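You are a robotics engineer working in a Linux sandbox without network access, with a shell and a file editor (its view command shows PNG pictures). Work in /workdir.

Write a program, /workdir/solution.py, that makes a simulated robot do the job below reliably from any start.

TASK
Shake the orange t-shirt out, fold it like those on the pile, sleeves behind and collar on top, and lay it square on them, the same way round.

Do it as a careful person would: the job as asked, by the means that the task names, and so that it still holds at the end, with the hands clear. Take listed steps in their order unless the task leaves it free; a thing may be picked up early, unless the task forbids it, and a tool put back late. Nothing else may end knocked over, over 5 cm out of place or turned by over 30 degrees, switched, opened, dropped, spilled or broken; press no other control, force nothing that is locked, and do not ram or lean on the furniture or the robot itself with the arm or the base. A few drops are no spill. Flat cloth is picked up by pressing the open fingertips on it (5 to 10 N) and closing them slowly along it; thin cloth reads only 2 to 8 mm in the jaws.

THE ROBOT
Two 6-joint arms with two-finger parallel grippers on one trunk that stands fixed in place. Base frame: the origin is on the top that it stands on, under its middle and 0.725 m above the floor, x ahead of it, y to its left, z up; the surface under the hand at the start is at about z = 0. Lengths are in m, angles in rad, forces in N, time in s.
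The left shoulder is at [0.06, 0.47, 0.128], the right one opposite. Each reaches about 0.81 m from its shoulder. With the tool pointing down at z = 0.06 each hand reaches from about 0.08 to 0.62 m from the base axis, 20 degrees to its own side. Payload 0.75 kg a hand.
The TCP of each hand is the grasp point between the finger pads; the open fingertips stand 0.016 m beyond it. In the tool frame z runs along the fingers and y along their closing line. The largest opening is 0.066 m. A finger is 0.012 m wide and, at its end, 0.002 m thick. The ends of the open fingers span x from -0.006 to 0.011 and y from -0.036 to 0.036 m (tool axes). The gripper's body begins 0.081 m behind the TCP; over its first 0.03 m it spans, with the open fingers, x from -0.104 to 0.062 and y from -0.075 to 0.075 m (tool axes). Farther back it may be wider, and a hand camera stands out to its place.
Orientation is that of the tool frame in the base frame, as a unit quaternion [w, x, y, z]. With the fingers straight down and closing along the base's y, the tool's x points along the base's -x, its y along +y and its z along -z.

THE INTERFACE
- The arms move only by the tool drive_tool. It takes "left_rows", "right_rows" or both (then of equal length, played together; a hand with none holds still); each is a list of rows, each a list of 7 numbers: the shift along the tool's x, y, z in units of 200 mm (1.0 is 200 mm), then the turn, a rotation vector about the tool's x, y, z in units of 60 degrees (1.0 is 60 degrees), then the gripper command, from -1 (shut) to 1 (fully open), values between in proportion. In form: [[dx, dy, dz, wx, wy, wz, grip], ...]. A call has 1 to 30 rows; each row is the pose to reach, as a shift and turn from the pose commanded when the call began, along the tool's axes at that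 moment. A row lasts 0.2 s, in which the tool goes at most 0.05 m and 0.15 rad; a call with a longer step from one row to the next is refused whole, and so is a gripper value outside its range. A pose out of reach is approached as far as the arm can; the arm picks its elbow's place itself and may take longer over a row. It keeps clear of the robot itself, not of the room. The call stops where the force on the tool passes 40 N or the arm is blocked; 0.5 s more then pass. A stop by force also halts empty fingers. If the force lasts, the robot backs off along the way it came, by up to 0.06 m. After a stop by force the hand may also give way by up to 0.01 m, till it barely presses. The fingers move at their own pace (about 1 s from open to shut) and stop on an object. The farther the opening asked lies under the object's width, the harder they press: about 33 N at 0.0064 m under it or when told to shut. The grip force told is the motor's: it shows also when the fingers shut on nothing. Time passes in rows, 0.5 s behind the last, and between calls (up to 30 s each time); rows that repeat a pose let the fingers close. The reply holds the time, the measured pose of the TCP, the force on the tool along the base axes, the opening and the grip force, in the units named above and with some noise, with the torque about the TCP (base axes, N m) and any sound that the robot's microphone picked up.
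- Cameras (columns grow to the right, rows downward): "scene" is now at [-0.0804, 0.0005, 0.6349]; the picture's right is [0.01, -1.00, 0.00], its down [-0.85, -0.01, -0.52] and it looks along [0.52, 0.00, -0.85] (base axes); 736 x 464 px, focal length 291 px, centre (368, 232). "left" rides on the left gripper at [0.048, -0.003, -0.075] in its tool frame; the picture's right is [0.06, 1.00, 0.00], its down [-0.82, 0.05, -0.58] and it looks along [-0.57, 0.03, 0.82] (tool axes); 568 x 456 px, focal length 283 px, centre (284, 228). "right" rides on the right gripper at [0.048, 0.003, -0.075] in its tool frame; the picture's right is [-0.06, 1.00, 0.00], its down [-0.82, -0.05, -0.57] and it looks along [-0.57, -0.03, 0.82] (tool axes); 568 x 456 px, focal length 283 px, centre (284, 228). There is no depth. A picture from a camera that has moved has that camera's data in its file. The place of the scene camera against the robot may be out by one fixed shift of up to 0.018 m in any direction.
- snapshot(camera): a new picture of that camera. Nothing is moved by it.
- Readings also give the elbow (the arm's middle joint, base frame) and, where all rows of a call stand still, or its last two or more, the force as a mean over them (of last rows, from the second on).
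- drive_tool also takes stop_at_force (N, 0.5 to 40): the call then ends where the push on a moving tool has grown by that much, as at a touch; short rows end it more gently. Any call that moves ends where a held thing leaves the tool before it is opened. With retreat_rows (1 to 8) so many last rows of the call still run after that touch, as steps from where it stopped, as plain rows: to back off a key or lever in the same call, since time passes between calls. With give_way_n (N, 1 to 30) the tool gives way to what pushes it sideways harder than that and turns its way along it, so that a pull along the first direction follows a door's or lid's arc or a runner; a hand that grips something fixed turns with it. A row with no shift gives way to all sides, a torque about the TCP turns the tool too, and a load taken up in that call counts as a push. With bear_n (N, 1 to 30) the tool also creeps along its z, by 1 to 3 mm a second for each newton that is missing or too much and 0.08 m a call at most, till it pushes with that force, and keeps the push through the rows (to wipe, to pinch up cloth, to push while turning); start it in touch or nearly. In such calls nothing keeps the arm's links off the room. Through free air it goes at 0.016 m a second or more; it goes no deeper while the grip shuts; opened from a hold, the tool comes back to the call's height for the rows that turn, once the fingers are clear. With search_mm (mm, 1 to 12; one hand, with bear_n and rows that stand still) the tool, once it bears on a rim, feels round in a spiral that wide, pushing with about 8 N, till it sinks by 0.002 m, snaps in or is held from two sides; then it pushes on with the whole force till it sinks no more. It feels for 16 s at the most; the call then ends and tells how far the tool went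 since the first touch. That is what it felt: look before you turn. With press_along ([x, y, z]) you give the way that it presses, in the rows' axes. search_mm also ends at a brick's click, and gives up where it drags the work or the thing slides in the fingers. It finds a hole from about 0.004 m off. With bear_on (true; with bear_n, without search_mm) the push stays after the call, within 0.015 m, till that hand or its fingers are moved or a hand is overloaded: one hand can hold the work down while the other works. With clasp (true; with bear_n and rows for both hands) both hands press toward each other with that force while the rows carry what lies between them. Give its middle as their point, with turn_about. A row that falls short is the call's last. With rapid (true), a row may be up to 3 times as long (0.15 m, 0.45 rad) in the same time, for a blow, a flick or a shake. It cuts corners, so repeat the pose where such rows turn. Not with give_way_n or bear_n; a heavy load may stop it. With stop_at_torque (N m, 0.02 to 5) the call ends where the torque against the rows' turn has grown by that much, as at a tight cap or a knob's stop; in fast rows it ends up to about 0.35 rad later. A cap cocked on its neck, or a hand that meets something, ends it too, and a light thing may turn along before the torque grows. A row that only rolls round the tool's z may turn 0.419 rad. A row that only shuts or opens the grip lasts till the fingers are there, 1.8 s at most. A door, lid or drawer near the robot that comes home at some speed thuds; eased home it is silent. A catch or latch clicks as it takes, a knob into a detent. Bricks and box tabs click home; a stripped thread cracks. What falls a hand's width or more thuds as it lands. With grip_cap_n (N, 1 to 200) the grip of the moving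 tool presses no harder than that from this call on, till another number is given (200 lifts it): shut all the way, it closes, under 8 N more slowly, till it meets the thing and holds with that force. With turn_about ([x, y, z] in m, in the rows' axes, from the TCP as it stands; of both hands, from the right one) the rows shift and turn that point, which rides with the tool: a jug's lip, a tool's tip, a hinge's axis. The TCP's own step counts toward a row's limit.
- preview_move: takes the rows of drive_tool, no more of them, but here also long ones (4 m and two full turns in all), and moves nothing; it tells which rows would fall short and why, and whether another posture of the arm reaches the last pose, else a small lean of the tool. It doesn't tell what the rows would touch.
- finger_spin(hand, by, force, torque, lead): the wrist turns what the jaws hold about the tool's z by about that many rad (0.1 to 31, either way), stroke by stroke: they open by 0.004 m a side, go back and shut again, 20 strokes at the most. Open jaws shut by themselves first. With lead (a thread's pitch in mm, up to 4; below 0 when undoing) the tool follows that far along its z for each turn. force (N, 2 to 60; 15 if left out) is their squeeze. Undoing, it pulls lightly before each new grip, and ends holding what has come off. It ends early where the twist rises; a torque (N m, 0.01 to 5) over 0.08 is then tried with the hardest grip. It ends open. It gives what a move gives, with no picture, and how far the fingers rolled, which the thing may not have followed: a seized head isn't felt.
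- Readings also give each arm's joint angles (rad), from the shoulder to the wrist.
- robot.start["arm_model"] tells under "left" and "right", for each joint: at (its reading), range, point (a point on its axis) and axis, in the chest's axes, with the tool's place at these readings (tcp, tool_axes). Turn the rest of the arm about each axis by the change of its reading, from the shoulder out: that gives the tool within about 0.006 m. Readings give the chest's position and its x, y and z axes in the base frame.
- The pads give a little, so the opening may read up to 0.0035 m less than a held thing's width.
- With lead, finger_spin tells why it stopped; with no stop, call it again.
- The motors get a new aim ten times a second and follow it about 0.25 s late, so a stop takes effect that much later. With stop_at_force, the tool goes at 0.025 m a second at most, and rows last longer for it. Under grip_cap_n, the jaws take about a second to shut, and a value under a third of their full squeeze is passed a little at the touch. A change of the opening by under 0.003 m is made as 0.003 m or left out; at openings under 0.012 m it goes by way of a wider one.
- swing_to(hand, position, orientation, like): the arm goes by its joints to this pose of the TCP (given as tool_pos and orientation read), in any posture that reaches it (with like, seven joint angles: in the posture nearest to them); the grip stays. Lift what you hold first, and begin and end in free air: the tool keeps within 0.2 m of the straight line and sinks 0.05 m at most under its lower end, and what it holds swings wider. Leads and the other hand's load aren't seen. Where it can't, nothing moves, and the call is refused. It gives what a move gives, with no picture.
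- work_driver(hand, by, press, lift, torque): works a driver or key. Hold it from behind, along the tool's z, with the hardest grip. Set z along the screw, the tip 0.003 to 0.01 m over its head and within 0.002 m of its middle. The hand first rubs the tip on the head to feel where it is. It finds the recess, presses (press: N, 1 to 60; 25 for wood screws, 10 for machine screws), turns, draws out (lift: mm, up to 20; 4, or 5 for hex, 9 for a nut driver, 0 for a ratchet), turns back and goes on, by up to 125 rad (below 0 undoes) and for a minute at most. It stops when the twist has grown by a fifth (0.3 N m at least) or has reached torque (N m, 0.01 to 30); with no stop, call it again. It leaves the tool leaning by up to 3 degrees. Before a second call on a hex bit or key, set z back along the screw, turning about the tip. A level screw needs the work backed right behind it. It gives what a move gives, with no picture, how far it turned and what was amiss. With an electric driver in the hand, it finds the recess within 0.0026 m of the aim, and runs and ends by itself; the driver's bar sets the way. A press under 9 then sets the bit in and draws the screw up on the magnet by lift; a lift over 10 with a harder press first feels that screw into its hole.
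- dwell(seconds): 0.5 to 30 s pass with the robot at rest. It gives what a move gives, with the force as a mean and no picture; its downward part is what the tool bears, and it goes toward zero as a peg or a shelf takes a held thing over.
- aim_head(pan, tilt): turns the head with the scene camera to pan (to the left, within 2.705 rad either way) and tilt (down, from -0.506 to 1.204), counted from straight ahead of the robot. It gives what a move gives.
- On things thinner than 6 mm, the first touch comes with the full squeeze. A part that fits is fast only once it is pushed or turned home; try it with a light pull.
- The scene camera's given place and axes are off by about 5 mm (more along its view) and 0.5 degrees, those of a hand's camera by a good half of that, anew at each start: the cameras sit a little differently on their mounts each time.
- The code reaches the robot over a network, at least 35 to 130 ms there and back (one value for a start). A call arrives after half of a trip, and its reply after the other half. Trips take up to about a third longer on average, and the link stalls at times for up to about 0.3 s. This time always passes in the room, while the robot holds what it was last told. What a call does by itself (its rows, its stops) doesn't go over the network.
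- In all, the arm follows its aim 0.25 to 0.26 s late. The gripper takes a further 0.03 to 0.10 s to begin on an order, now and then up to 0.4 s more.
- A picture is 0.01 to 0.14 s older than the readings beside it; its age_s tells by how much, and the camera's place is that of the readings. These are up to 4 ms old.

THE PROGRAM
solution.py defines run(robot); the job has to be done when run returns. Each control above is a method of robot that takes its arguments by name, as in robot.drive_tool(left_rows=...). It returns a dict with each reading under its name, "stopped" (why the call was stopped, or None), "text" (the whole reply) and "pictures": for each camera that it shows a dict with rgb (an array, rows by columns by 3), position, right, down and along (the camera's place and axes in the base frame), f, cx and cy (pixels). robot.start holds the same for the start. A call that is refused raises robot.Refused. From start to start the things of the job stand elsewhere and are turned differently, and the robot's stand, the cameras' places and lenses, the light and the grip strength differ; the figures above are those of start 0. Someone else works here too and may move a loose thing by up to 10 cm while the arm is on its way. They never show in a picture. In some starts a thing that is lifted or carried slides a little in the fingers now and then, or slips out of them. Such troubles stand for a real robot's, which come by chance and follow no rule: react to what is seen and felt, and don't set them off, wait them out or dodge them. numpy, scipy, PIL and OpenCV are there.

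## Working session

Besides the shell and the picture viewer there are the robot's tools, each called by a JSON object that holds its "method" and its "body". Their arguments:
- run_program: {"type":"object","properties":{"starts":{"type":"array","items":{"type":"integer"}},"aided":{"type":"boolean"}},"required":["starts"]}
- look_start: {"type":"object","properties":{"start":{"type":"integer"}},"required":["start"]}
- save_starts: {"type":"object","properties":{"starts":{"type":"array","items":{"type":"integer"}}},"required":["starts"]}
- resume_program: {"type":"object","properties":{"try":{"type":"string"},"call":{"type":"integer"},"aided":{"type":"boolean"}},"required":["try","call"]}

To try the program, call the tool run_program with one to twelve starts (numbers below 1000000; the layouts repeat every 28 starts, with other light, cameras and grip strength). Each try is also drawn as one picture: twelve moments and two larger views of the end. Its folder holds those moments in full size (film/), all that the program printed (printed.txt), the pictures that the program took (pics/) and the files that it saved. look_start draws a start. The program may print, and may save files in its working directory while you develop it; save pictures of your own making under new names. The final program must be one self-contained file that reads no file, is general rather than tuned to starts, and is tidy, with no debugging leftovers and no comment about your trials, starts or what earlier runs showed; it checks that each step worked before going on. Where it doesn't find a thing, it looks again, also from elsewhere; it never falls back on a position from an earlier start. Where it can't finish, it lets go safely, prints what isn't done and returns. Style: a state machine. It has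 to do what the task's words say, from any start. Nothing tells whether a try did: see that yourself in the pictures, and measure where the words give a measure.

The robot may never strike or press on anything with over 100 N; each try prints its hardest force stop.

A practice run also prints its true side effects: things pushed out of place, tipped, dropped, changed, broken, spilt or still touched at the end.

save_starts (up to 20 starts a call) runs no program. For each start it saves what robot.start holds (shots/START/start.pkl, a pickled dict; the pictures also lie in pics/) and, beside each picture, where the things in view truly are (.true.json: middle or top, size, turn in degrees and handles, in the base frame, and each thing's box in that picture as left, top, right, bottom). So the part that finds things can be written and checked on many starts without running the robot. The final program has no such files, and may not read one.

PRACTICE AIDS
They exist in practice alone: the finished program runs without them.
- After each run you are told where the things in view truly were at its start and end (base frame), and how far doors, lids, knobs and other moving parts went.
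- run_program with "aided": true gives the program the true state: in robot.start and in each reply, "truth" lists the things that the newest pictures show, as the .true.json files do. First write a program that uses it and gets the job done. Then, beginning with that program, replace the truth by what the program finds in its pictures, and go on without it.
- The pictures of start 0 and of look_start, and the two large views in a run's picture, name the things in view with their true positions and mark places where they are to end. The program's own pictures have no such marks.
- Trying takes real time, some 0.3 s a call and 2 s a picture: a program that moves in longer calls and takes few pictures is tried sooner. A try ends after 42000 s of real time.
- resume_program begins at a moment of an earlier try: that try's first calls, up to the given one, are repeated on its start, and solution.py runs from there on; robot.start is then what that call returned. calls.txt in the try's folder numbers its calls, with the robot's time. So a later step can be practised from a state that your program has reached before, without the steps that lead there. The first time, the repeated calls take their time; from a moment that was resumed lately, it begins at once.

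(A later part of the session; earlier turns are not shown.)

{"method": "run_program", "body": {"starts": [0,1,2,3,4,5,6,7,8,9,10,11], "aided": true}}

```text
start 0: the program ran to its end; ended at 154 s after 78 calls; force stops 0; side effects: none; picture: runs/016_start0/film.png
truly, at the start (base frame, m): orange t-shirt middle [0.147, 0.124, 0.03], its own corners (two of the hem, then the upper outer ends) [[0.174, 0.148, 0.002], [0.219, 0.11, 0.002], [0.197, 0.145, 0.023], [0.129, 0.094, 0.001]], the middle of its top edge [0.184, 0.062, 0.003], 21% lying open
truly, at the end (base frame, m): orange t-shirt middle [0.5, -0.055, 0.039], its own corners (two of the hem, then the upper outer ends) [[0.502, 0.096, 0.001], [0.436, 0.108, 0.002], [0.427, 0.021, 0.001], [0.567, -0.174, 0.04]], the middle of its top edge [0.418, -0.2, 0.043], 45% lying open; folded teal t-shirt middle [0.48, -0.131, 0.031], turned 137.0 degrees

start 1: the program ran to its end; ended at 152 s after 78 calls; force stops 0; side effects: none; picture: runs/016_start1/film.png
truly, at the start (base frame, m): orange t-shirt middle [0.129, 0.221, 0.03], its own corners (two of the hem, then the upper outer ends) [[0.161, 0.238, 0.002], [0.197, 0.191, 0.002], [0.182, 0.231, 0.023], [0.105, 0.196, 0.001]], the middle of its top edge [0.152, 0.152, 0.003], 21% lying open
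truly, at the end (base frame, m): orange t-shirt middle [0.496, 0.016, 0.046], its own corners (two of the hem, then the upper outer ends) [[0.475, 0.158, 0.001], [0.435, 0.199, 0.012], [0.501, 0.097, 0.057], [0.535, -0.083, 0.043]], the middle of its top edge [0.402, -0.104, 0.043], 34% lying open

start 2: the program ran to its end; ended at 163 s after 78 calls; force stops 0; side effects: none; picture: runs/016_start2/film.png
truly, at the start (base frame, m): orange t-shirt middle [0.116, 0.174, 0.03], its own corners (two of the hem, then the upper outer ends) [[0.144, 0.197, 0.002], [0.188, 0.158, 0.002], [0.166, 0.194, 0.023], [0.097, 0.145, 0.001]], the middle of its top edge [0.151, 0.112, 0.003], 21% lying open
truly, at the end (base frame, m): orange t-shirt middle [0.518, -0.051, 0.034], its own corners (two of the hem, then the upper outer ends) [[0.554, 0.121, -0.011], [0.531, 0.146, -0.008], [0.512, -0.098, 0.043], [0.61, -0.161, 0.001]], the middle of its top edge [0.422, -0.201, 0.043], 46% lying open; folded teal t-shirt middle [0.48, -0.131, 0.031], turned 136.0 degrees

start 3: the program ran to its end; ended at 170 s after 78 calls; force stops 0; side effects: none; picture: runs/016_start3/film.png
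truly, at the start (base frame, m): orange t-shirt middle [0.11, 0.153, 0.03], its own corners (two of the hem, then the upper outer ends) [[0.143, 0.17, 0.002], [0.178, 0.123, 0.002], [0.164, 0.162, 0.023], [0.087, 0.129, 0.001]], the middle of its top edge [0.132, 0.085, 0.003], 21% lying open
truly, at the end (base frame, m): orange t-shirt middle [0.49, -0.054, 0.043], its own corners (two of the hem, then the upper outer ends) [[0.452, 0.065, 0.002], [0.471, 0.13, 0.017], [0.46, 0.027, 0.069], [0.532, -0.147, 0.043]], the middle of its top edge [0.403, -0.185, 0.043], 38% lying open; folded teal t-shirt middle [0.48, -0.131, 0.031], turned 136.0 degrees

start 4: the program ran to its end; ended at 165 s after 78 calls; force stops 0; side effects: none; picture: runs/016_start4/film.png
truly, at the start (base frame, m): orange t-shirt middle [0.207, 0.193, 0.03], its own corners (two of the hem, then the upper outer ends) [[0.237, 0.215, 0.002], [0.278, 0.173, 0.002], [0.259, 0.21, 0.023], [0.187, 0.165, 0.001]], the middle of its top edge [0.239, 0.129, 0.003], 21% lying open
truly, at the end (base frame, m): orange t-shirt middle [0.51, -0.049, 0.042], its own corners (two of the hem, then the upper outer ends) [[0.501, 0.079, 0.002], [0.535, 0.117, 0.001], [0.52, -0.075, 0.052], [0.615, -0.148, 0.006]], the middle of its top edge [0.421, -0.198, 0.043], 37% lying open; folded teal t-shirt middle [0.48, -0.131, 0.031], turned 136.0 degrees

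start 5: the program ran to its end; ended at 168 s after 77 calls; force stops 0; side effects: guest tee is still touched; picture: runs/016_start5/film.png
truly, at the start (base frame, m): orange t-shirt middle [0.163, 0.157, 0.03], its own corners (two of the hem, then the upper outer ends) [[0.197, 0.17, 0.002], [0.227, 0.119, 0.002], [0.218, 0.16, 0.023], [0.137, 0.135, 0.001]], the middle of its top edge [0.178, 0.086, 0.003], 21% lying open
truly, at the end (base frame, m): orange t-shirt middle [0.312, 0.144, 0.016], its own corners (two of the hem, then the upper outer ends) [[0.352, 0.182, 0.001], [0.284, 0.215, 0.001], [0.343, 0.087, 0.005], [0.269, 0.115, 0.005]], the middle of its top edge [0.272, 0.033, 0.002], 25% lying open; folded teal t-shirt middle [0.48, -0.06, 0.031], turned 136.0 degrees; folded blue t-shirt middle [0.484, -0.061, 0.01], turned 134.0 degrees
lay_on_pile: the left hand holds nothing

start 6: the program ran to its end; ended at 150 s after 78 calls; force stops 0; side effects: none; picture: runs/016_start6/film.png
truly, at the start (base frame, m): orange t-shirt middle [0.111, 0.254, 0.03], its own corners (two of the hem, then the upper outer ends) [[0.145, 0.269, 0.002], [0.178, 0.22, 0.002], [0.166, 0.26, 0.023], [0.087, 0.231, 0.001]], the middle of its top edge [0.13, 0.184, 0.003], 21% lying open
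truly, at the end (base frame, m): orange t-shirt middle [0.459, -0.027, 0.046], its own corners (two of the hem, then the upper outer ends) [[0.421, 0.032, 0.002], [0.476, 0.104, 0.001], [0.439, 0.03, 0.049], [0.528, -0.126, 0.045]], the middle of its top edge [0.372, -0.166, 0.043], 35% lying open; folded teal t-shirt middle [0.445, -0.095, 0.031], turned 136.0 degrees

start 7: the program ran to its end; ended at 29 s after 15 calls; force stops 0; side effects: guest tee is still touched; picture: runs/016_start7/film.png
truly, at the start (base frame, m): orange t-shirt middle [0.164, 0.262, 0.03], its own corners (two of the hem, then the upper outer ends) [[0.201, 0.265, 0.002], [0.215, 0.208, 0.002], [0.217, 0.249, 0.023], [0.133, 0.248, 0.001]], the middle of its top edge [0.158, 0.19, 0.003], 21% lying open
truly, at the end (base frame, m): orange t-shirt middle [0.198, 0.259, 0.069], its own corners (two of the hem, then the upper outer ends) [[0.192, 0.236, 0.001], [0.161, 0.212, 0.005], [0.262, 0.237, 0.001], [0.135, 0.176, 0.001]], the middle of its top edge [0.236, 0.24, 0.028], 15% lying open; folded teal t-shirt middle [0.48, -0.06, 0.031], turned 136.0 degrees; folded blue t-shirt middle [0.484, -0.061, 0.01], turned 134.0 degrees
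find_tips: no room for the hand

start 8: the program ran to its end; ended at 169 s after 78 calls; force stops 0; side effects: none; picture: runs/016_start8/film.png
truly, at the start (base frame, m): orange t-shirt middle [0.129, 0.133, 0.03], its own corners (two of the hem, then the upper outer ends) [[0.165, 0.135, 0.002], [0.178, 0.077, 0.002], [0.181, 0.119, 0.023], [0.097, 0.12, 0.001]], the middle of its top edge [0.121, 0.061, 0.003], 21% lying open
truly, at the end (base frame, m): orange t-shirt middle [0.485, -0.058, 0.04], its own corners (two of the hem, then the upper outer ends) [[0.461, 0.094, 0.002], [0.391, 0.104, 0.002], [0.44, 0.015, 0.028], [0.603, -0.176, 0.001]], the middle of its top edge [0.414, -0.206, 0.043], 46% lying open; folded teal t-shirt middle [0.48, -0.131, 0.031], turned 138.0 degrees

start 9: the program ran to its end; ended at 173 s after 75 calls; force stops 0; side effects: guest tee is still touched; picture: runs/016_start9/film.png
truly, at the start (base frame, m): orange t-shirt middle [0.126, 0.233, 0.03], its own corners (two of the hem, then the upper outer ends) [[0.163, 0.235, 0.002], [0.175, 0.178, 0.002], [0.179, 0.219, 0.023], [0.094, 0.221, 0.001]], the middle of its top edge [0.118, 0.162, 0.003], 21% lying open
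truly, at the end (base frame, m): orange t-shirt middle [0.312, 0.129, 0.015], its own corners (two of the hem, then the upper outer ends) [[0.303, 0.066, 0.002], [0.274, 0.14, 0.001], [0.349, 0.067, 0.028], [0.244, 0.115, 0.017]], the middle of its top edge [0.255, 0.04, 0.019], 25% lying open; folded teal t-shirt middle [0.48, -0.131, 0.031], turned 136.0 degrees; folded blue t-shirt middle [0.484, -0.132, 0.01], turned 134.0 degrees
lay_on_pile: the left hand holds nothing

start 10: the program ran to its end; ended at 172 s after 82 calls; force stops 0; side effects: none; picture: runs/016_start10/film.png
truly, at the start (base frame, m): orange t-shirt middle [0.136, 0.215, 0.03], its own corners (two of the hem, then the upper outer ends) [[0.168, 0.232, 0.002], [0.203, 0.185, 0.002], [0.19, 0.225, 0.023], [0.112, 0.19, 0.001]], the middle of its top edge [0.158, 0.147, 0.003], 21% lying open
truly, at the end (base frame, m): orange t-shirt middle [0.483, -0.003, 0.044], its own corners (two of the hem, then the upper outer ends) [[0.451, 0.071, 0.001], [0.492, 0.096, 0.001], [0.407, 0.042, 0.005], [0.533, -0.071, 0.043]], the middle of its top edge [0.411, -0.131, 0.043], 36% lying open

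start 11: the program ran to its end; ended at 162 s after 75 calls; force stops 0; side effects: guest tee is still touched; picture: runs/016_start11/film.png
truly, at the start (base frame, m): orange t-shirt middle [0.133, 0.211, 0.03], its own corners (two of the hem, then the upper outer ends) [[0.163, 0.232, 0.002], [0.204, 0.19, 0.002], [0.185, 0.227, 0.023], [0.113, 0.184, 0.001]], the middle of its top edge [0.164, 0.146, 0.003], 21% lying open
truly, at the end (base frame, m): orange t-shirt middle [0.315, 0.139, 0.015], its own corners (two of the hem, then the upper outer ends) [[0.326, 0.109, 0.001], [0.285, 0.187, 0.002], [0.365, 0.086, 0.026], [0.25, 0.12, 0.001]], the middle of its top edge [0.256, 0.036, 0.004], 27% lying open; folded teal t-shirt middle [0.48, -0.06, 0.031], turned 136.0 degrees; folded blue t-shirt middle [0.484, -0.061, 0.01], turned 134.0 degrees
lay_on_pile: the left hand holds nothing
```

```bash
cd /workdir; for s in 0 1 2 3 4 5 6 7 8 9 10 11; do echo "== $s"; grep -E 'VARIANT|SHOULDER|STRIP|PACKET|GAPS|TROUBLE' runs/016_start$s/log.txt | cut -c1-260; sed -n '/STATE fold_in_half/,$p' runs/016_start$s/log.txt | grep PINCH | awk '{printf "%s %s; ",$2,$NF}'; echo; done; cd dev;  COLS=6 RES=0.0016 BOX="(0.0,0.5),(-0.36,0.14)" python3 sh.py 016 fold_in_half; cp o.png o1.png; COLS=4 Z=0.01 RES=0.0009 BOX="(0.12,0.52),(-0.08,0.32)" python3 sh.py 016 lay_on_pile; cp o.png o2.png
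```

```text
== 0
VARIANT {'troubles': 0, 'turnz': 0.175, 'tiltl': 0.45, 'down': ((0.0, 0.1), (0.05, 0.05)), 'peel': [(0.03, 0.05), (0.28, 0.05)], 'open': 0.056, 'tilt2': 0.25, 'frac': 1.0, 'bite': 0.008, 'lean3': 0.6}
SHOULDER 0.795 211.895 [ 0.181 -0.128] True
STRIP [ 0.176 -0.108] 61.045 0.179 0.438 0.006 [ 0.004 -0.225]
PACKET [0.31  0.132] 59.626 0.181 0.256 0.016 [-0.068 -0.116] [ 0.067 -0.129]
left 0.007; right 0.006; left 0.003; right 0.006; 
== 1
VARIANT {'troubles': 0, 'turnz': 0.185, 'tiltl': 0.45, 'down': ((-0.02, 0.085), (0.025, 0.04)), 'peel': [(0.03, 0.05), (0.28, 0.05)], 'open': 0.056, 'tilt2': 0.5, 'frac': 1.0, 'bite': 0.008, 'lean3': 0.35}
SHOULDER 0.699 196.748 [ 0.148 -0.105] True
STRIP [ 0.189 -0.122] 65.159 0.181 0.432 0.006 [-0.017 -0.227]
PACKET [0.309 0.138] 68.023 0.181 0.26 0.016 [-0.068 -0.134] [ 0.068 -0.117]
left 0.007; right 0.007; left 0.005; right 0.006; 
== 2
VARIANT {'troubles': 0, 'turnz': 0.175, 'tiltl': 0.25, 'down': ((-0.02, 0.085), (0.025, 0.04)), 'peel': [(0.03, 0.05), (0.28, 0.05)], 'open': 0.044, 'tilt2': 0.25, 'frac': 0.5, 'bite': 0.014, 'lean3': 0.8}
SHOULDER 0.964 211.667 [ 0.183 -0.133] True
STRIP [ 0.184 -0.109] 63.028 0.163 0.445 0.008 [ 0.004 -0.227]
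PACKET [0.317 0.16 ] 62.565 0.163 0.328 0.047 [-0.068 -0.145] [ 0.068 -0.17 ]
left 0.007; right 0.004; left 0.006; right 0.007; 
== 3
VARIANT {'troubles': 0, 'turnz': 0.185, 'tiltl': 0.45, 'down': ((0.0, 0.1), (0.05, 0.05)), 'peel': [(0.02, 0.075), (0.28, 0.075)], 'open': 0.044, 'tilt2': 0.5, 'frac': 0.5, 'bite': 0.014, 'lean3': 0.6}
SHOULDER 0.651 207.156 [ 0.162 -0.102] True
STRIP [ 0.194 -0.118] 65.232 0.18 0.444 0.004 [-0.013 -0.223]
PACKET [0.303 0.122] 62.886 0.181 0.243 0.012 [-0.068 -0.114] [ 0.067 -0.118]
left 0.005; right 0.004; left 0.002; right 0.003; 
== 4
VARIANT {'troubles': 0, 'turnz': 0.175, 'tiltl': 0.45, 'down': ((-0.02, 0.085), (0.025, 0.04)), 'peel': [(0.02, 0.075), (0.28, 0.075)], 'open': 0.056, 'tilt2': 0.25, 'frac': 1.0, 'bite': 0.008, 'lean3': 0.35}
SHOULDER 0.843 213.854 [ 0.186 -0.11 ] True
STRIP [ 0.184 -0.104] 63.925 0.174 0.438 0.005 [ 0.015 -0.223]
PACKET [0.304 0.145] 67.908 0.17 0.24 0.015 [-0.068 -0.101] [ 0.068 -0.124]
left 0.005; right 0.007; left 0.006; right 0.008; 
== 5
VARIANT {'troubles': 0, 'turnz': 0.185, 'tiltl': 0.25, 'down': ((-0.02, 0.085), (0.025, 0.04)), 'peel': [(0.02, 0.075), (0.28, 0.075)], 'open': 0.056, 'tilt2': 0.5, 'frac': 1.0, 'bite': 0.008, 'lean3': 0.8}
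SHOULDER 0.928 210.52 [ 0.176 -0.117] True
STRIP [ 0.178 -0.113] 62.588 0.176 0.435 0.003 [-0.001 -0.224]
PACKET [0.306 0.125] 60.241 0.174 0.234 0.014 [-0.067 -0.108] [ 0.068 -0.115]
TROUBLE the left hand holds nothing
left 0.007; right 0.006; left 0.0; left 0.0; right 0.005; 
== 6
VARIANT {'troubles': 0, 'turnz': 0.175, 'tiltl': 0.45, 'down': ((0.0, 0.1), (0.05, 0.05)), 'peel': [(0.04, 0.06), (0.26, 0.11)], 'open': 0.044, 'tilt2': 0.25, 'frac': 0.5, 'bite': 0.014, 'lean3': 0.6}
SHOULDER 0.602 202.869 [ 0.169 -0.108] True
STRIP [ 0.187 -0.121] 64.821 0.174 0.421 0.021 [ 0.009 -0.218]
PACKET [0.294 0.117] 64.957 0.175 0.231 0.018 [-0.068 -0.113] [ 0.068 -0.107]
left 0.007; right 0.005; left 0.007; right 0.005; 
== 7
VARIANT {'troubles': 0, 'turnz': 0.185, 'tiltl': 0.45, 'down': ((-0.02, 0.085), (0.025, 0.04)), 'peel': [(0.04, 0.06), (0.26, 0.11)], 'open': 0.044, 'tilt2': 0.5, 'frac': 0.5, 'bite': 0.014, 'lean3': 0.35}
GAPS [0.048 0.032 0.002 0.063 0.071 0.064 0.065 0.074 0.088]
TROUBLE no room for the hand

== 8
VARIANT {'troubles': 0, 'turnz': 0.175, 'tiltl': 0.25, 'down': ((-0.02, 0.085), (0.025, 0.04)), 'peel': [(0.04, 0.06), (0.26, 0.11)], 'open': 0.056, 'tilt2': 0.25, 'frac': 1.0, 'bite': 0.008, 'lean3': 0.8}
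SHOULDER 0.831 213.318 [ 0.188 -0.116] True
STRIP [ 0.176 -0.113] 63.954 0.172 0.438 0.008 [-0.004 -0.224]
PACKET [0.296 0.129] 56.915 0.178 0.239 0.006 [-0.067 -0.108] [ 0.067 -0.12 ]
left 0.006; right 0.006; left 0.003; right 0.005; 
== 9
VARIANT {'troubles': 0, 'turnz': 0.185, 'tiltl': 0.45, 'down': ((0.0, 0.1), (0.05, 0.05)), 'peel': [(0.04, 0.12), (0.24, 0.12)], 'open': 0.056, 'tilt2': 0.5, 'frac': 1.0, 'bite': 0.008, 'lean3': 0.6}
SHOULDER 0.771 207.592 [ 0.169 -0.117] True
STRIP [ 0.181 -0.122] 63.175 0.18 0.438 0.004 [-0.005 -0.227]
PACKET [0.312 0.12 ] 60.611 0.19 0.236 0.004 [-0.068 -0.121] [ 0.068 -0.105]
TROUBLE the left hand holds nothing
left 0.007; right 0.007; left 0.0; left 0.0; right 0.003; 
== 10
VARIANT {'troubles': 0, 'turnz': 0.175, 'tiltl': 0.45, 'down': ((-0.02, 0.085), (0.025, 0.04)), 'peel': [(0.04, 0.12), (0.24, 0.12)], 'open': 0.044, 'tilt2': 0.25, 'frac': 0.5, 'bite': 0.014, 'lean3': 0.35}
SHOULDER 0.867 214.985 [ 0.193 -0.137] True
STRIP [ 0.18 -0.11] 61.662 0.167 0.437 0.017 [ 0.003 -0.221]
PACKET [0.303 0.128] 50.421 0.19 0.242 0.006 [-0.068 -0.112] [ 0.067 -0.116]
left 0.007; right 0.003; left 0.0; left 0.003; right 0.004; 
== 11
VARIANT {'troubles': 0, 'turnz': 0.185, 'tiltl': 0.25, 'down': ((-0.02, 0.085), (0.025, 0.04)), 'peel': [(0.04, 0.12), (0.24, 0.12)], 'open': 0.044, 'tilt2': 0.5, 'frac': 0.5, 'bite': 0.014, 'lean3': 0.8}
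SHOULDER 0.916 208.61 [ 0.174 -0.107] True
STRIP [ 0.189 -0.112] 63.219 0.179 0.436 0.008 [-0.    -0.227]
PACKET [0.313 0.127] 65.348 0.184 0.254 0.014 [-0.067 -0.121] [ 0.067 -0.123]
TROUBLE the left hand holds nothing
left 0.005; right 0.006; left 0.0; left 0.0; right 0.006; 
```

View /workdir/dev/o1.png

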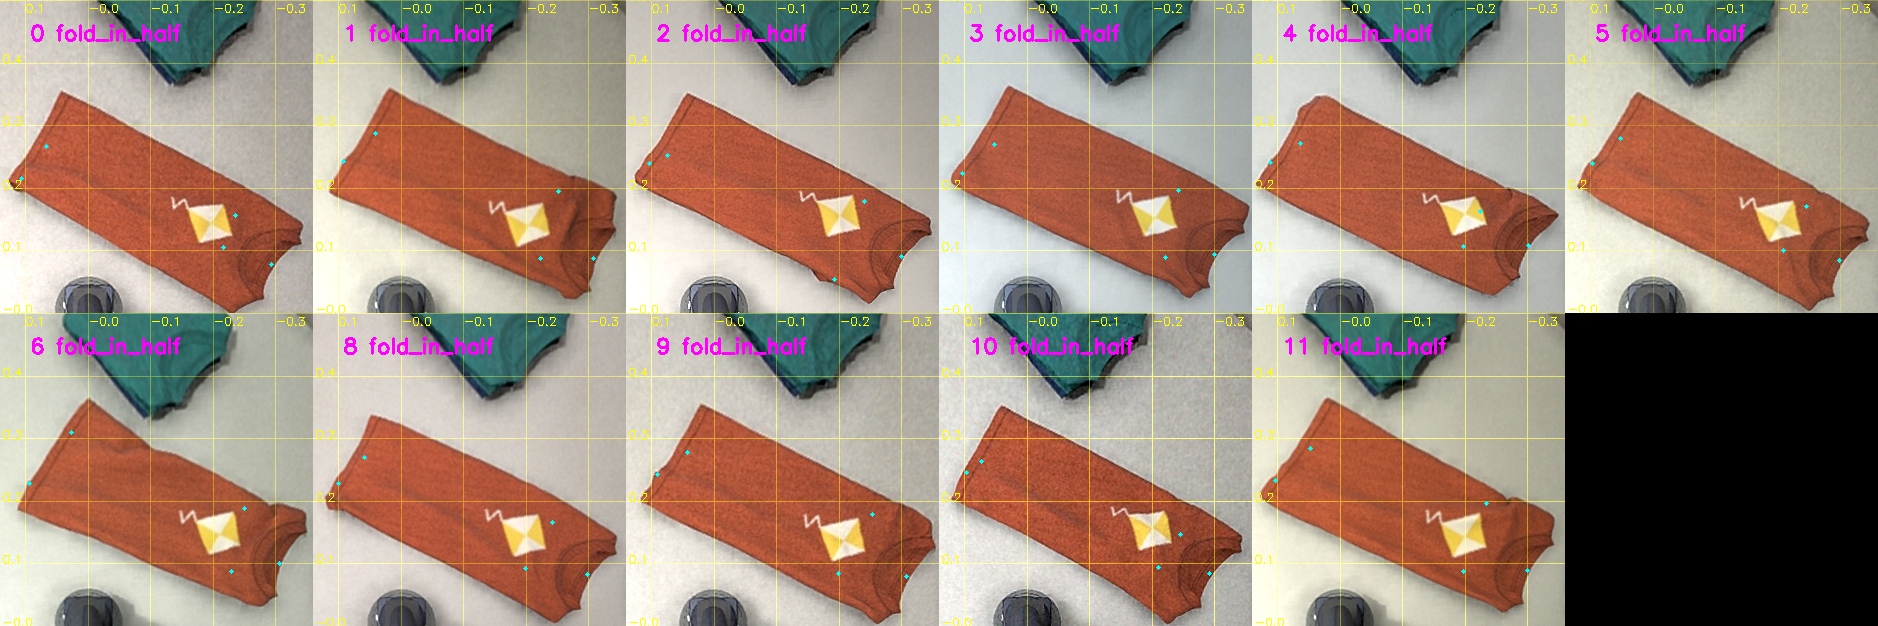

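View /workdir/dev/o2.png

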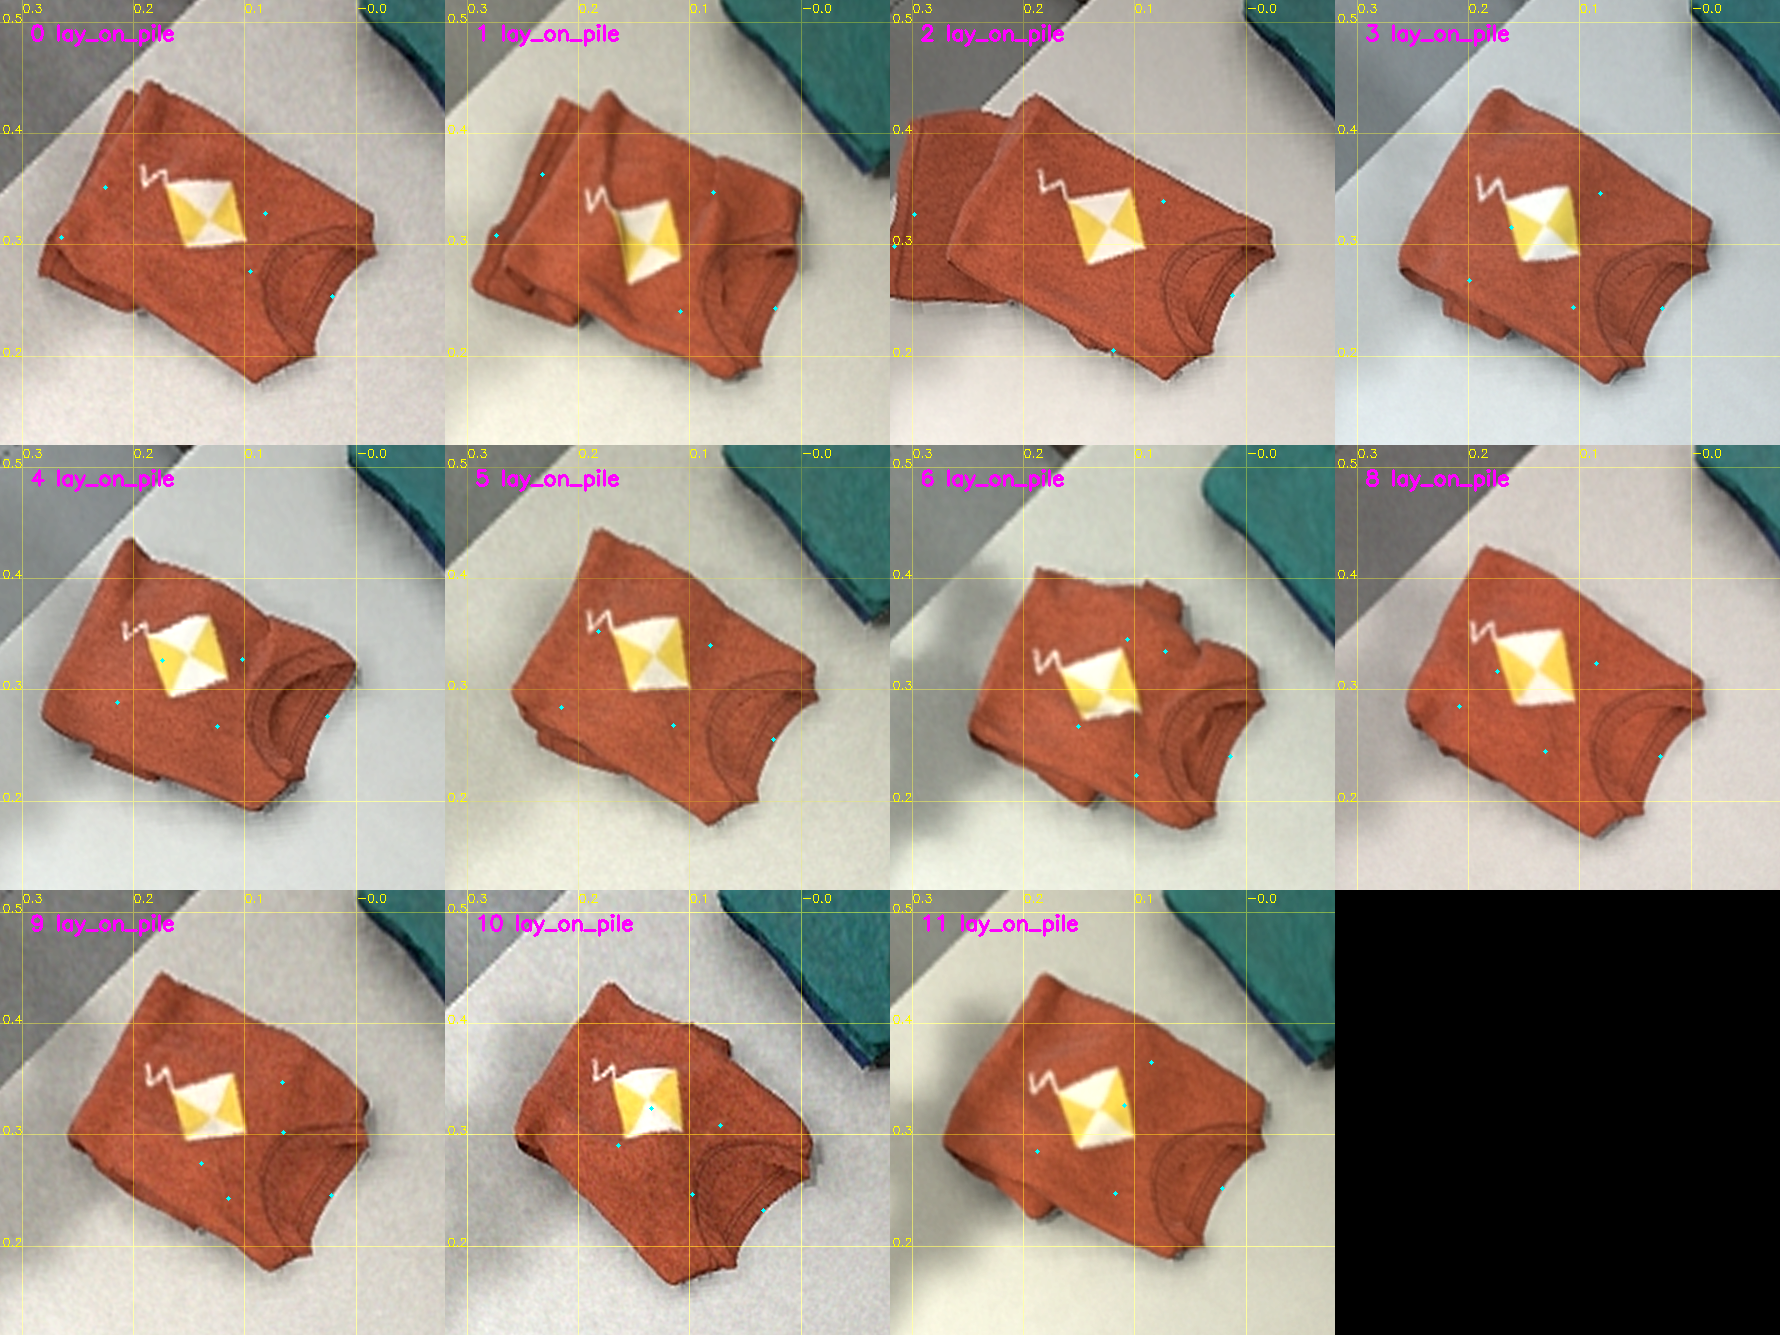

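```bash
cd /workdir; ls; ls dev; wc -l dev/*.py; ls runs | tail -30
```

```text
dev
pics
runs
shots
solution.py
start0
base0.py
build.sh
carve.py
dry.py
e1.py
e2.py
e3.py
e4.py
e5.py
e6.py
e7.py
endm.py
fake.py
fitting.py
fitting_013.py
harness.py
ids.py
job.py
job_015.py
kin.py
lib.py
lib_013.py
lib_015.py
mont.py
o.png
o1.png
o2.png
see.py
sh.py
sheet.py
sheet0.png
sheet1.png
t1.py
t10.py
t2.py
t3.py
t4.py
t5.py
t6.py
t7.py
t8.py
t9.py
util.py
variants.py
    95 dev/base0.py
    26 dev/carve.py
    44 dev/dry.py
    17 dev/e1.py
    32 dev/e2.py
    58 dev/e3.py
    35 dev/e4.py
    81 dev/e5.py
   168 dev/e6.py
   141 dev/e7.py
    13 dev/endm.py
    60 dev/fake.py
    81 dev/fitting.py
    66 dev/fitting_013.py
    34 dev/harness.py
     4 dev/ids.py
   319 dev/job.py
   325 dev/job_015.py
    24 dev/kin.py
   308 dev/lib.py
   249 dev/lib_013.py
   308 dev/lib_015.py
    16 dev/mont.py
    72 dev/see.py
    36 dev/sh.py
    14 dev/sheet.py
    16 dev/t1.py
    15 dev/t10.py
    12 dev/t2.py
    14 dev/t3.py
    15 dev/t4.py
     5 dev/t5.py
    24 dev/t6.py
    12 dev/t7.py
    23 dev/t8.py
    21 dev/t9.py
    31 dev/util.py
     6 dev/variants.py
  2820 total
014_start4
014_start5
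014_start6
014_start7
014_start8
014_start9
015_start0
015_start1
015_start10
015_start11
015_start2
015_start3
015_start4
015_start5
015_start6
015_start7
015_start8
015_start9
016_start0
016_start1
016_start10
016_start11
016_start2
016_start3
016_start4
016_start5
016_start6
016_start7
016_start8
016_start9
```

```bash
cd /workdir/dev; cat lib.py
```

```text
import math
from collections import namedtuple

import cv2
import numpy as np
from scipy.ndimage import binary_fill_holes, map_coordinates
from scipy.optimize import least_squares
from scipy.spatial.transform import Rotation

HANDS = ('left', 'right')
OTHER = {'left': 'right', 'right': 'left'}
SIDE = {'left': 1.0, 'right': -1.0}
SHOULDER = {'left': np.array([0.06, 0.47, 0.128]), 'right': np.array([0.06, -0.47, 0.128])}
WRIST_TO_TCP = 0.2
WRIST_REACH = 0.58
TIP = 0.016
FULL_OPENING = 0.066
DOWN = Rotation.from_matrix(np.diag([-1.0, 1.0, -1.0]))
UP = np.array([0.0, 0.0, 1.0])


class Trouble(Exception):
    """A step did not work; the state machine lets go and looks again."""


def unit(v):
    return np.asarray(v, float) / max(np.linalg.norm(v), 1e-9)


def direction(angle):
    return np.array([math.cos(angle), math.sin(angle)])


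def bearing(v):
    return math.atan2(v[1], v[0])


def wrap(angle, period=2 * math.pi):
    return (angle + period / 2) % period - period / 2


def at(xy, z):
    return np.array([xy[0], xy[1], z], float)


# ---------------------------------------------------------------- arms

class Pose(namedtuple('Pose', 'p heading lean')):
    """TCP place, heading of the hand (across its closing line) and lean of the fingers."""

    def rotation(self):
        return (Rotation.from_rotvec([self.lean[1], -self.lean[0], 0.0])
                * Rotation.from_euler('z', self.heading) * DOWN)

    def wrist(self):
        return self.p - WRIST_TO_TCP * self.rotation().apply(UP)

    def moved(self, shift):
        return Pose(self.p + shift, self.heading, self.lean)

    def blend(self, other, t):
        return Pose(*(a + t * (b - a) for a, b in zip(self, other)))

    @staticmethod
    def of(p, rotation, near):
        z = rotation.apply(UP)
        lean = unit(z[:2]) * math.acos(np.clip(-z[2], -1, 1))
        twist = Rotation.from_rotvec([lean[1], -lean[0], 0.0]).inv() * rotation * DOWN.inv()
        return Pose(np.array(p, float), near + wrap(twist.as_rotvec()[2] - near), lean)


def outward(hand, p):
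    return bearing(np.asarray(p)[:2] - SHOULDER[hand][:2])


def nearest_heading(hand, p, line):
    """The heading along a line that asks the least turn of the wrist."""
    return outward(hand, p) + wrap(line - outward(hand, p), math.pi)


def pose_for(hand, p, heading=None, level=False, least=0.0, lean=(0.0, 0.0)):
    """The most upright pose that reaches p; with level, both fingertips are equally high."""
    p = np.asarray(p, float)
    radial = outward(hand, p)
    heading = radial if heading is None else heading
    way = direction(nearest_heading(hand, p, heading) if level else radial)
    leans = lean + np.arange(least, 1.6, 0.02)[:, None] * way
    angles = np.linalg.norm(leans, axis=1, keepdims=True)
    wrists = p - WRIST_TO_TCP * np.hstack([leans * np.sinc(angles / math.pi), -np.cos(angles)])
    spans = np.linalg.norm(wrists - SHOULDER[hand], axis=1)
    return Pose(p, heading, leans[np.argmax(spans <= max(WRIST_REACH, spans.min()))])


def tips_at(hand, point, heading, lean):
    """The pose that puts the fingertips at a point."""
    pose = pose_for(hand, point + TIP * UP, heading, lean=lean)
    return pose_for(hand, point - TIP * pose.rotation().apply(UP), heading, lean=lean)


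def stretched(middle, line, span, z, inward=0.3, lean=(0.0, 0.0), twist=(0.0, 0.0), rise=0.0):
    """Both hands facing each other on a line; its bearing and its rise run from the right hand to the left."""
    way = direction(line)
    headings = np.add((line - math.pi, line), twist)
    return {h: tips_at(h, at(middle, z) + SIDE[h] / 2 * at(span * way, rise), heading, tilt - SIDE[h] * bow * way)
            for h, heading, bow, tilt in zip(HANDS, headings, np.broadcast_to(inward, 2), np.broadcast_to(lean, (2, 2)))}


def through(*steps):
    return {h: [step[h] for step in steps] for h in steps[0]}


# Balls (x, y, z, radius) in the tool frame that together enclose a hand.
HAND_BALLS = np.array([(0, 0, -0.005, 0.02), (0, 0, -0.045, 0.035), (0, 0.043, -0.1, 0.034), (0, -0.043, -0.1, 0.034),
                       (-0.078, 0, -0.12, 0.034), (0.045, 0, -0.08, 0.02), (0, 0, -0.15, 0.04), (0, 0, -0.2, 0.04)])
LINK = 0.303
POST_RADIUS = 0.025


def hull(hand, pose):
    """The centres and radii of balls that enclose a hand and its forearm."""
    reach = pose.wrist() - SHOULDER[hand]
    rise = unit(np.cross(np.cross(reach, UP), reach)) * math.sqrt(max(LINK ** 2 - reach @ reach / 4, 0.0))
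    forearm = np.linspace(SHOULDER[hand] + reach / 2 + rise, pose.wrist(), 6)
    centres = np.vstack([pose.p + pose.rotation().apply(HAND_BALLS[:, :3]), forearm])
    return centres, np.append(HAND_BALLS[:, 3], np.full(len(forearm), 0.04))


def clearance(poses):
    """The least gap between the two arms, and between either and the camera's post."""
    (a, ra), (b, rb) = (hull(h, poses[h]) for h in HANDS)
    between = np.linalg.norm(a[:, None] - b, axis=2) - ra[:, None] - rb
    post = np.linalg.norm(np.vstack([a, b])[:, :2], axis=1) - np.append(ra, rb) - POST_RADIUS
    return min(between.min(), post.min())


def grip_value(opening):
    return float(np.clip(2 * opening / FULL_OPENING - 1, -1, 1))


class Arms:
    """Moves the hands through absolute poses by keeping track of the commanded ones."""

    def __init__(self, robot):
        self.robot = robot
        self.reading = dict(robot.start)
        self.pose = {h: self.measured(h) for h in HANDS}
        self.opening = {h: FULL_OPENING if self.width(h) > 0.03 else 0.0 for h in HANDS}

    def measured(self, hand):
        w, x, y, z = self.reading[hand + '_orientation']
        p = self.reading[hand + '_tool_pos']
        return Pose.of(p, Rotation.from_quat([x, y, z, w]), outward(hand, p))

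    def width(self, hand):
        return self.reading[hand + '_width']

    def holds(self, hand):
        return self.opening[hand] == 0 and 0.001 <= self.width(hand) < 0.03

    def span(self):
        """The distance between the fingertips of the two hands."""
        left, right = (q.p + TIP * q.rotation().apply(UP) for q in self.pose.values())
        return np.linalg.norm(left - right)

    def raised(self, hand, by, shift=(0.0, 0.0)):
        pose = self.pose[hand]
        return pose_for(hand, pose.p + at(shift, by), pose.heading, lean=pose.lean)

    def call(self, rows, **options):
        """One drive_tool call; rows maps a hand to its (pose, opening) list."""
        arguments = {}
        for hand, path in rows.items():
            origin, back = self.pose[hand].p, self.pose[hand].rotation().inv()
            arguments[hand + '_rows'] = [
                [*map(float, back.apply(q.p - origin) / 0.2),
                 *map(float, (back * q.rotation()).as_rotvec() / (math.pi / 3)), grip_value(opening)]
                for q, opening in path]
        reply = self.robot.drive_tool(**arguments, **options)
        self.reading.update(reply)
        for hand, path in rows.items():
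            self.pose[hand], self.opening[hand] = path[-1]
            now = self.measured(hand)
            if reply['stopped']:
                self.pose[hand] = now
            elif 'bear_n' in options:
                self.pose[hand] = Pose(now.p - 0.004 * UP, *self.pose[hand][1:])
            elif np.linalg.norm(now.p - self.pose[hand].p) > 0.025:
                self.pose[hand] = now
        return reply['stopped']

    def move(self, speed=0.24, opening=None, jaws_first=False, **routes):
        """Takes each named hand through its poses; both pass their n-th pose together."""
        routes = {h: list(r) if isinstance(r, list) else [r] for h, r in routes.items()}
        count = max(map(len, routes.values()))
        routes = {h: r + r[-1:] * (count - len(r)) for h, r in routes.items()}
        opening = {h: (opening or {}).get(h, self.opening[h]) for h in routes}
        step = 0.2 * speed
        turn = min(0.42, max(0.14, 3.3 * step))
        rapid = step > 0.049
        if not rapid:
            turn = 0.14
        rows, last = {h: [(self.pose[h], opening[h])] * jaws_first for h in routes}, dict(self.pose)
        for k in range(count):
            n = max(max(np.linalg.norm(r[k].p - last[h].p) / step,
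                        (abs(r[k].heading - last[h].heading) + np.linalg.norm(r[k].lean - last[h].lean)) / turn)
                    for h, r in routes.items())
            n = max(1, math.ceil(n))
            for h, r in routes.items():
                rows[h] += [(last[h].blend(r[k], (i + 1) / n), opening[h]) for i in range(n)]
                last[h] = r[k]
        total = len(next(iter(rows.values())))
        gaps = [clearance({**self.pose, **{h: r[i][0] for h, r in rows.items()}}) for i in range(total)]
        if min(gaps) < min(0.004, clearance(self.pose) - 0.002):
            log('GAPS', np.array(gaps))  #dev
            raise Trouble('no room for the hand')
        for i in range(0, total, 30):
            stop = self.call({h: r[i:i + 30] for h, r in rows.items()}, **({'rapid': True} if rapid else {}))
            if stop:
                raise Trouble(stop)

    def set_jaws(self, opening, *hands):
        for _ in range(3):
            if not self.call({h: [(self.pose[h], opening)] for h in hands}):
                break

    def shake(self, hands, stroke, times):
        rows = {}
        for h in hands:
            rest = self.pose[h]
            rows[h] = [(q, 0.0) for q in [rest.moved(stroke), rest] * times + [rest]]
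        stop = self.call(rows, rapid=True)
        if stop:
            raise Trouble(stop)

    def pinch(self, hands, force=6.0, sweep=np.zeros(3)):
        """Presses the open fingertips on the cloth under them and closes them slowly, moving by sweep meanwhile."""
        opening = self.opening[hands[0]]
        down = unit(sum(self.pose[h].rotation().inv().apply(-UP) for h in hands)).tolist()
        steps = [0.0] * 4 + list(np.linspace(0, 1, 5 + 3 * sweep.any()))
        aims = {h: self.pose[h].moved(at(self.pose[h].p - self.measured(h).p, 0.0)) for h in hands}
        rows = {h: [(aims[h].moved(k * sweep), (1 - k) * opening) for k in steps] for h in hands}
        if self.call(rows, bear_n=force, press_along=down):
            self.set_jaws(0.0, *hands)


# ---------------------------------------------------------------- pictures

MAP_STEP = 0.002
MAP_X = (-0.25, 0.8)
MAP_Y = (-0.6, 0.6)


def project(picture, points):
    d = np.asarray(points, float) - picture['position']
    depth = np.maximum(d @ picture['along'], 1e-6)
    return np.stack([picture['cx'] - 0.5 + picture['f'] * (d @ picture['right']) / depth,
                     picture['cy'] - 0.5 + picture['f'] * (d @ picture['down']) / depth], -1)


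def sample(image, picture, points):
    uv = np.clip(project(picture, points), -1e4, 1e4).astype(np.float32)
    return cv2.remap(image, uv[..., 0], uv[..., 1], cv2.INTER_LINEAR)


def map_points(z):
    xs, ys = np.arange(*MAP_X, MAP_STEP), np.arange(*MAP_Y, MAP_STEP)
    return np.stack(np.broadcast_arrays(xs[:, None], ys[None, :], z), -1)


def cell_to_xy(rows, columns):
    return np.stack([MAP_X[0] + MAP_STEP * np.asarray(rows), MAP_Y[0] + MAP_STEP * np.asarray(columns)], -1)


class View:
    """A picture with its colours balanced on the table top."""

    def __init__(self, picture):
        self.picture = picture
        rgb = picture['rgb'].astype(np.float32)
        near = sample(rgb, picture, map_points(0.0)[150:330:4, 170:430:4]).reshape(-1, 3)
        grey = near[(near.max(1) < 1.45 * near.min(1))]
        grey = grey[grey.sum(1) > np.median(grey.sum(1))] if len(grey) > 20 else np.full((1, 3), 140.0)
        self.rgb = rgb / np.median(grey, 0).astype(np.float32)
        r, g, b = cv2.split(cv2.GaussianBlur(self.rgb, (0, 0), 0.6))
        self.orange = (r - g) / (r + g + b + 0.12)
        self.teal = (g - r) / (r + g + b + 0.12)

    def cloth_mask(self, z=0.004):
        mask = (sample(self.orange, self.picture, map_points(z)) > 0.11).astype(np.uint8)
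        mask = cv2.morphologyEx(mask, cv2.MORPH_OPEN, np.ones((2, 2), np.uint8))
        _, labels, stats, _ = cv2.connectedComponentsWithStats(mask)
        keep = stats[:, cv2.CC_STAT_AREA] > 120
        keep[0] = False
        return keep[labels].astype(np.uint8)

    def cloth_points(self, z=0.004):
        return cell_to_xy(*np.nonzero(self.cloth_mask(z)))

    def hanging_length(self, p):
        """How far the cloth hangs below the point p; 0 if nothing hangs there."""
        zs = np.arange(min(p[2] - 0.06, 0.42), -0.02, -0.005)
        across = np.arange(-0.08, 0.08, 0.004)
        sheet = np.stack(np.broadcast_arrays(p[0], p[1] + across[None, :], zs[:, None]), -1)
        filled = (sample(self.orange, self.picture, sheet) > 0.11).any(1)
        if not filled[:8].any():
            return 0.0
        gaps = np.nonzero(~filled & (np.arange(len(zs)) > np.argmax(filled)))[0]
        return p[2] - (zs[gaps[0]] if len(gaps) else 0.0)
```

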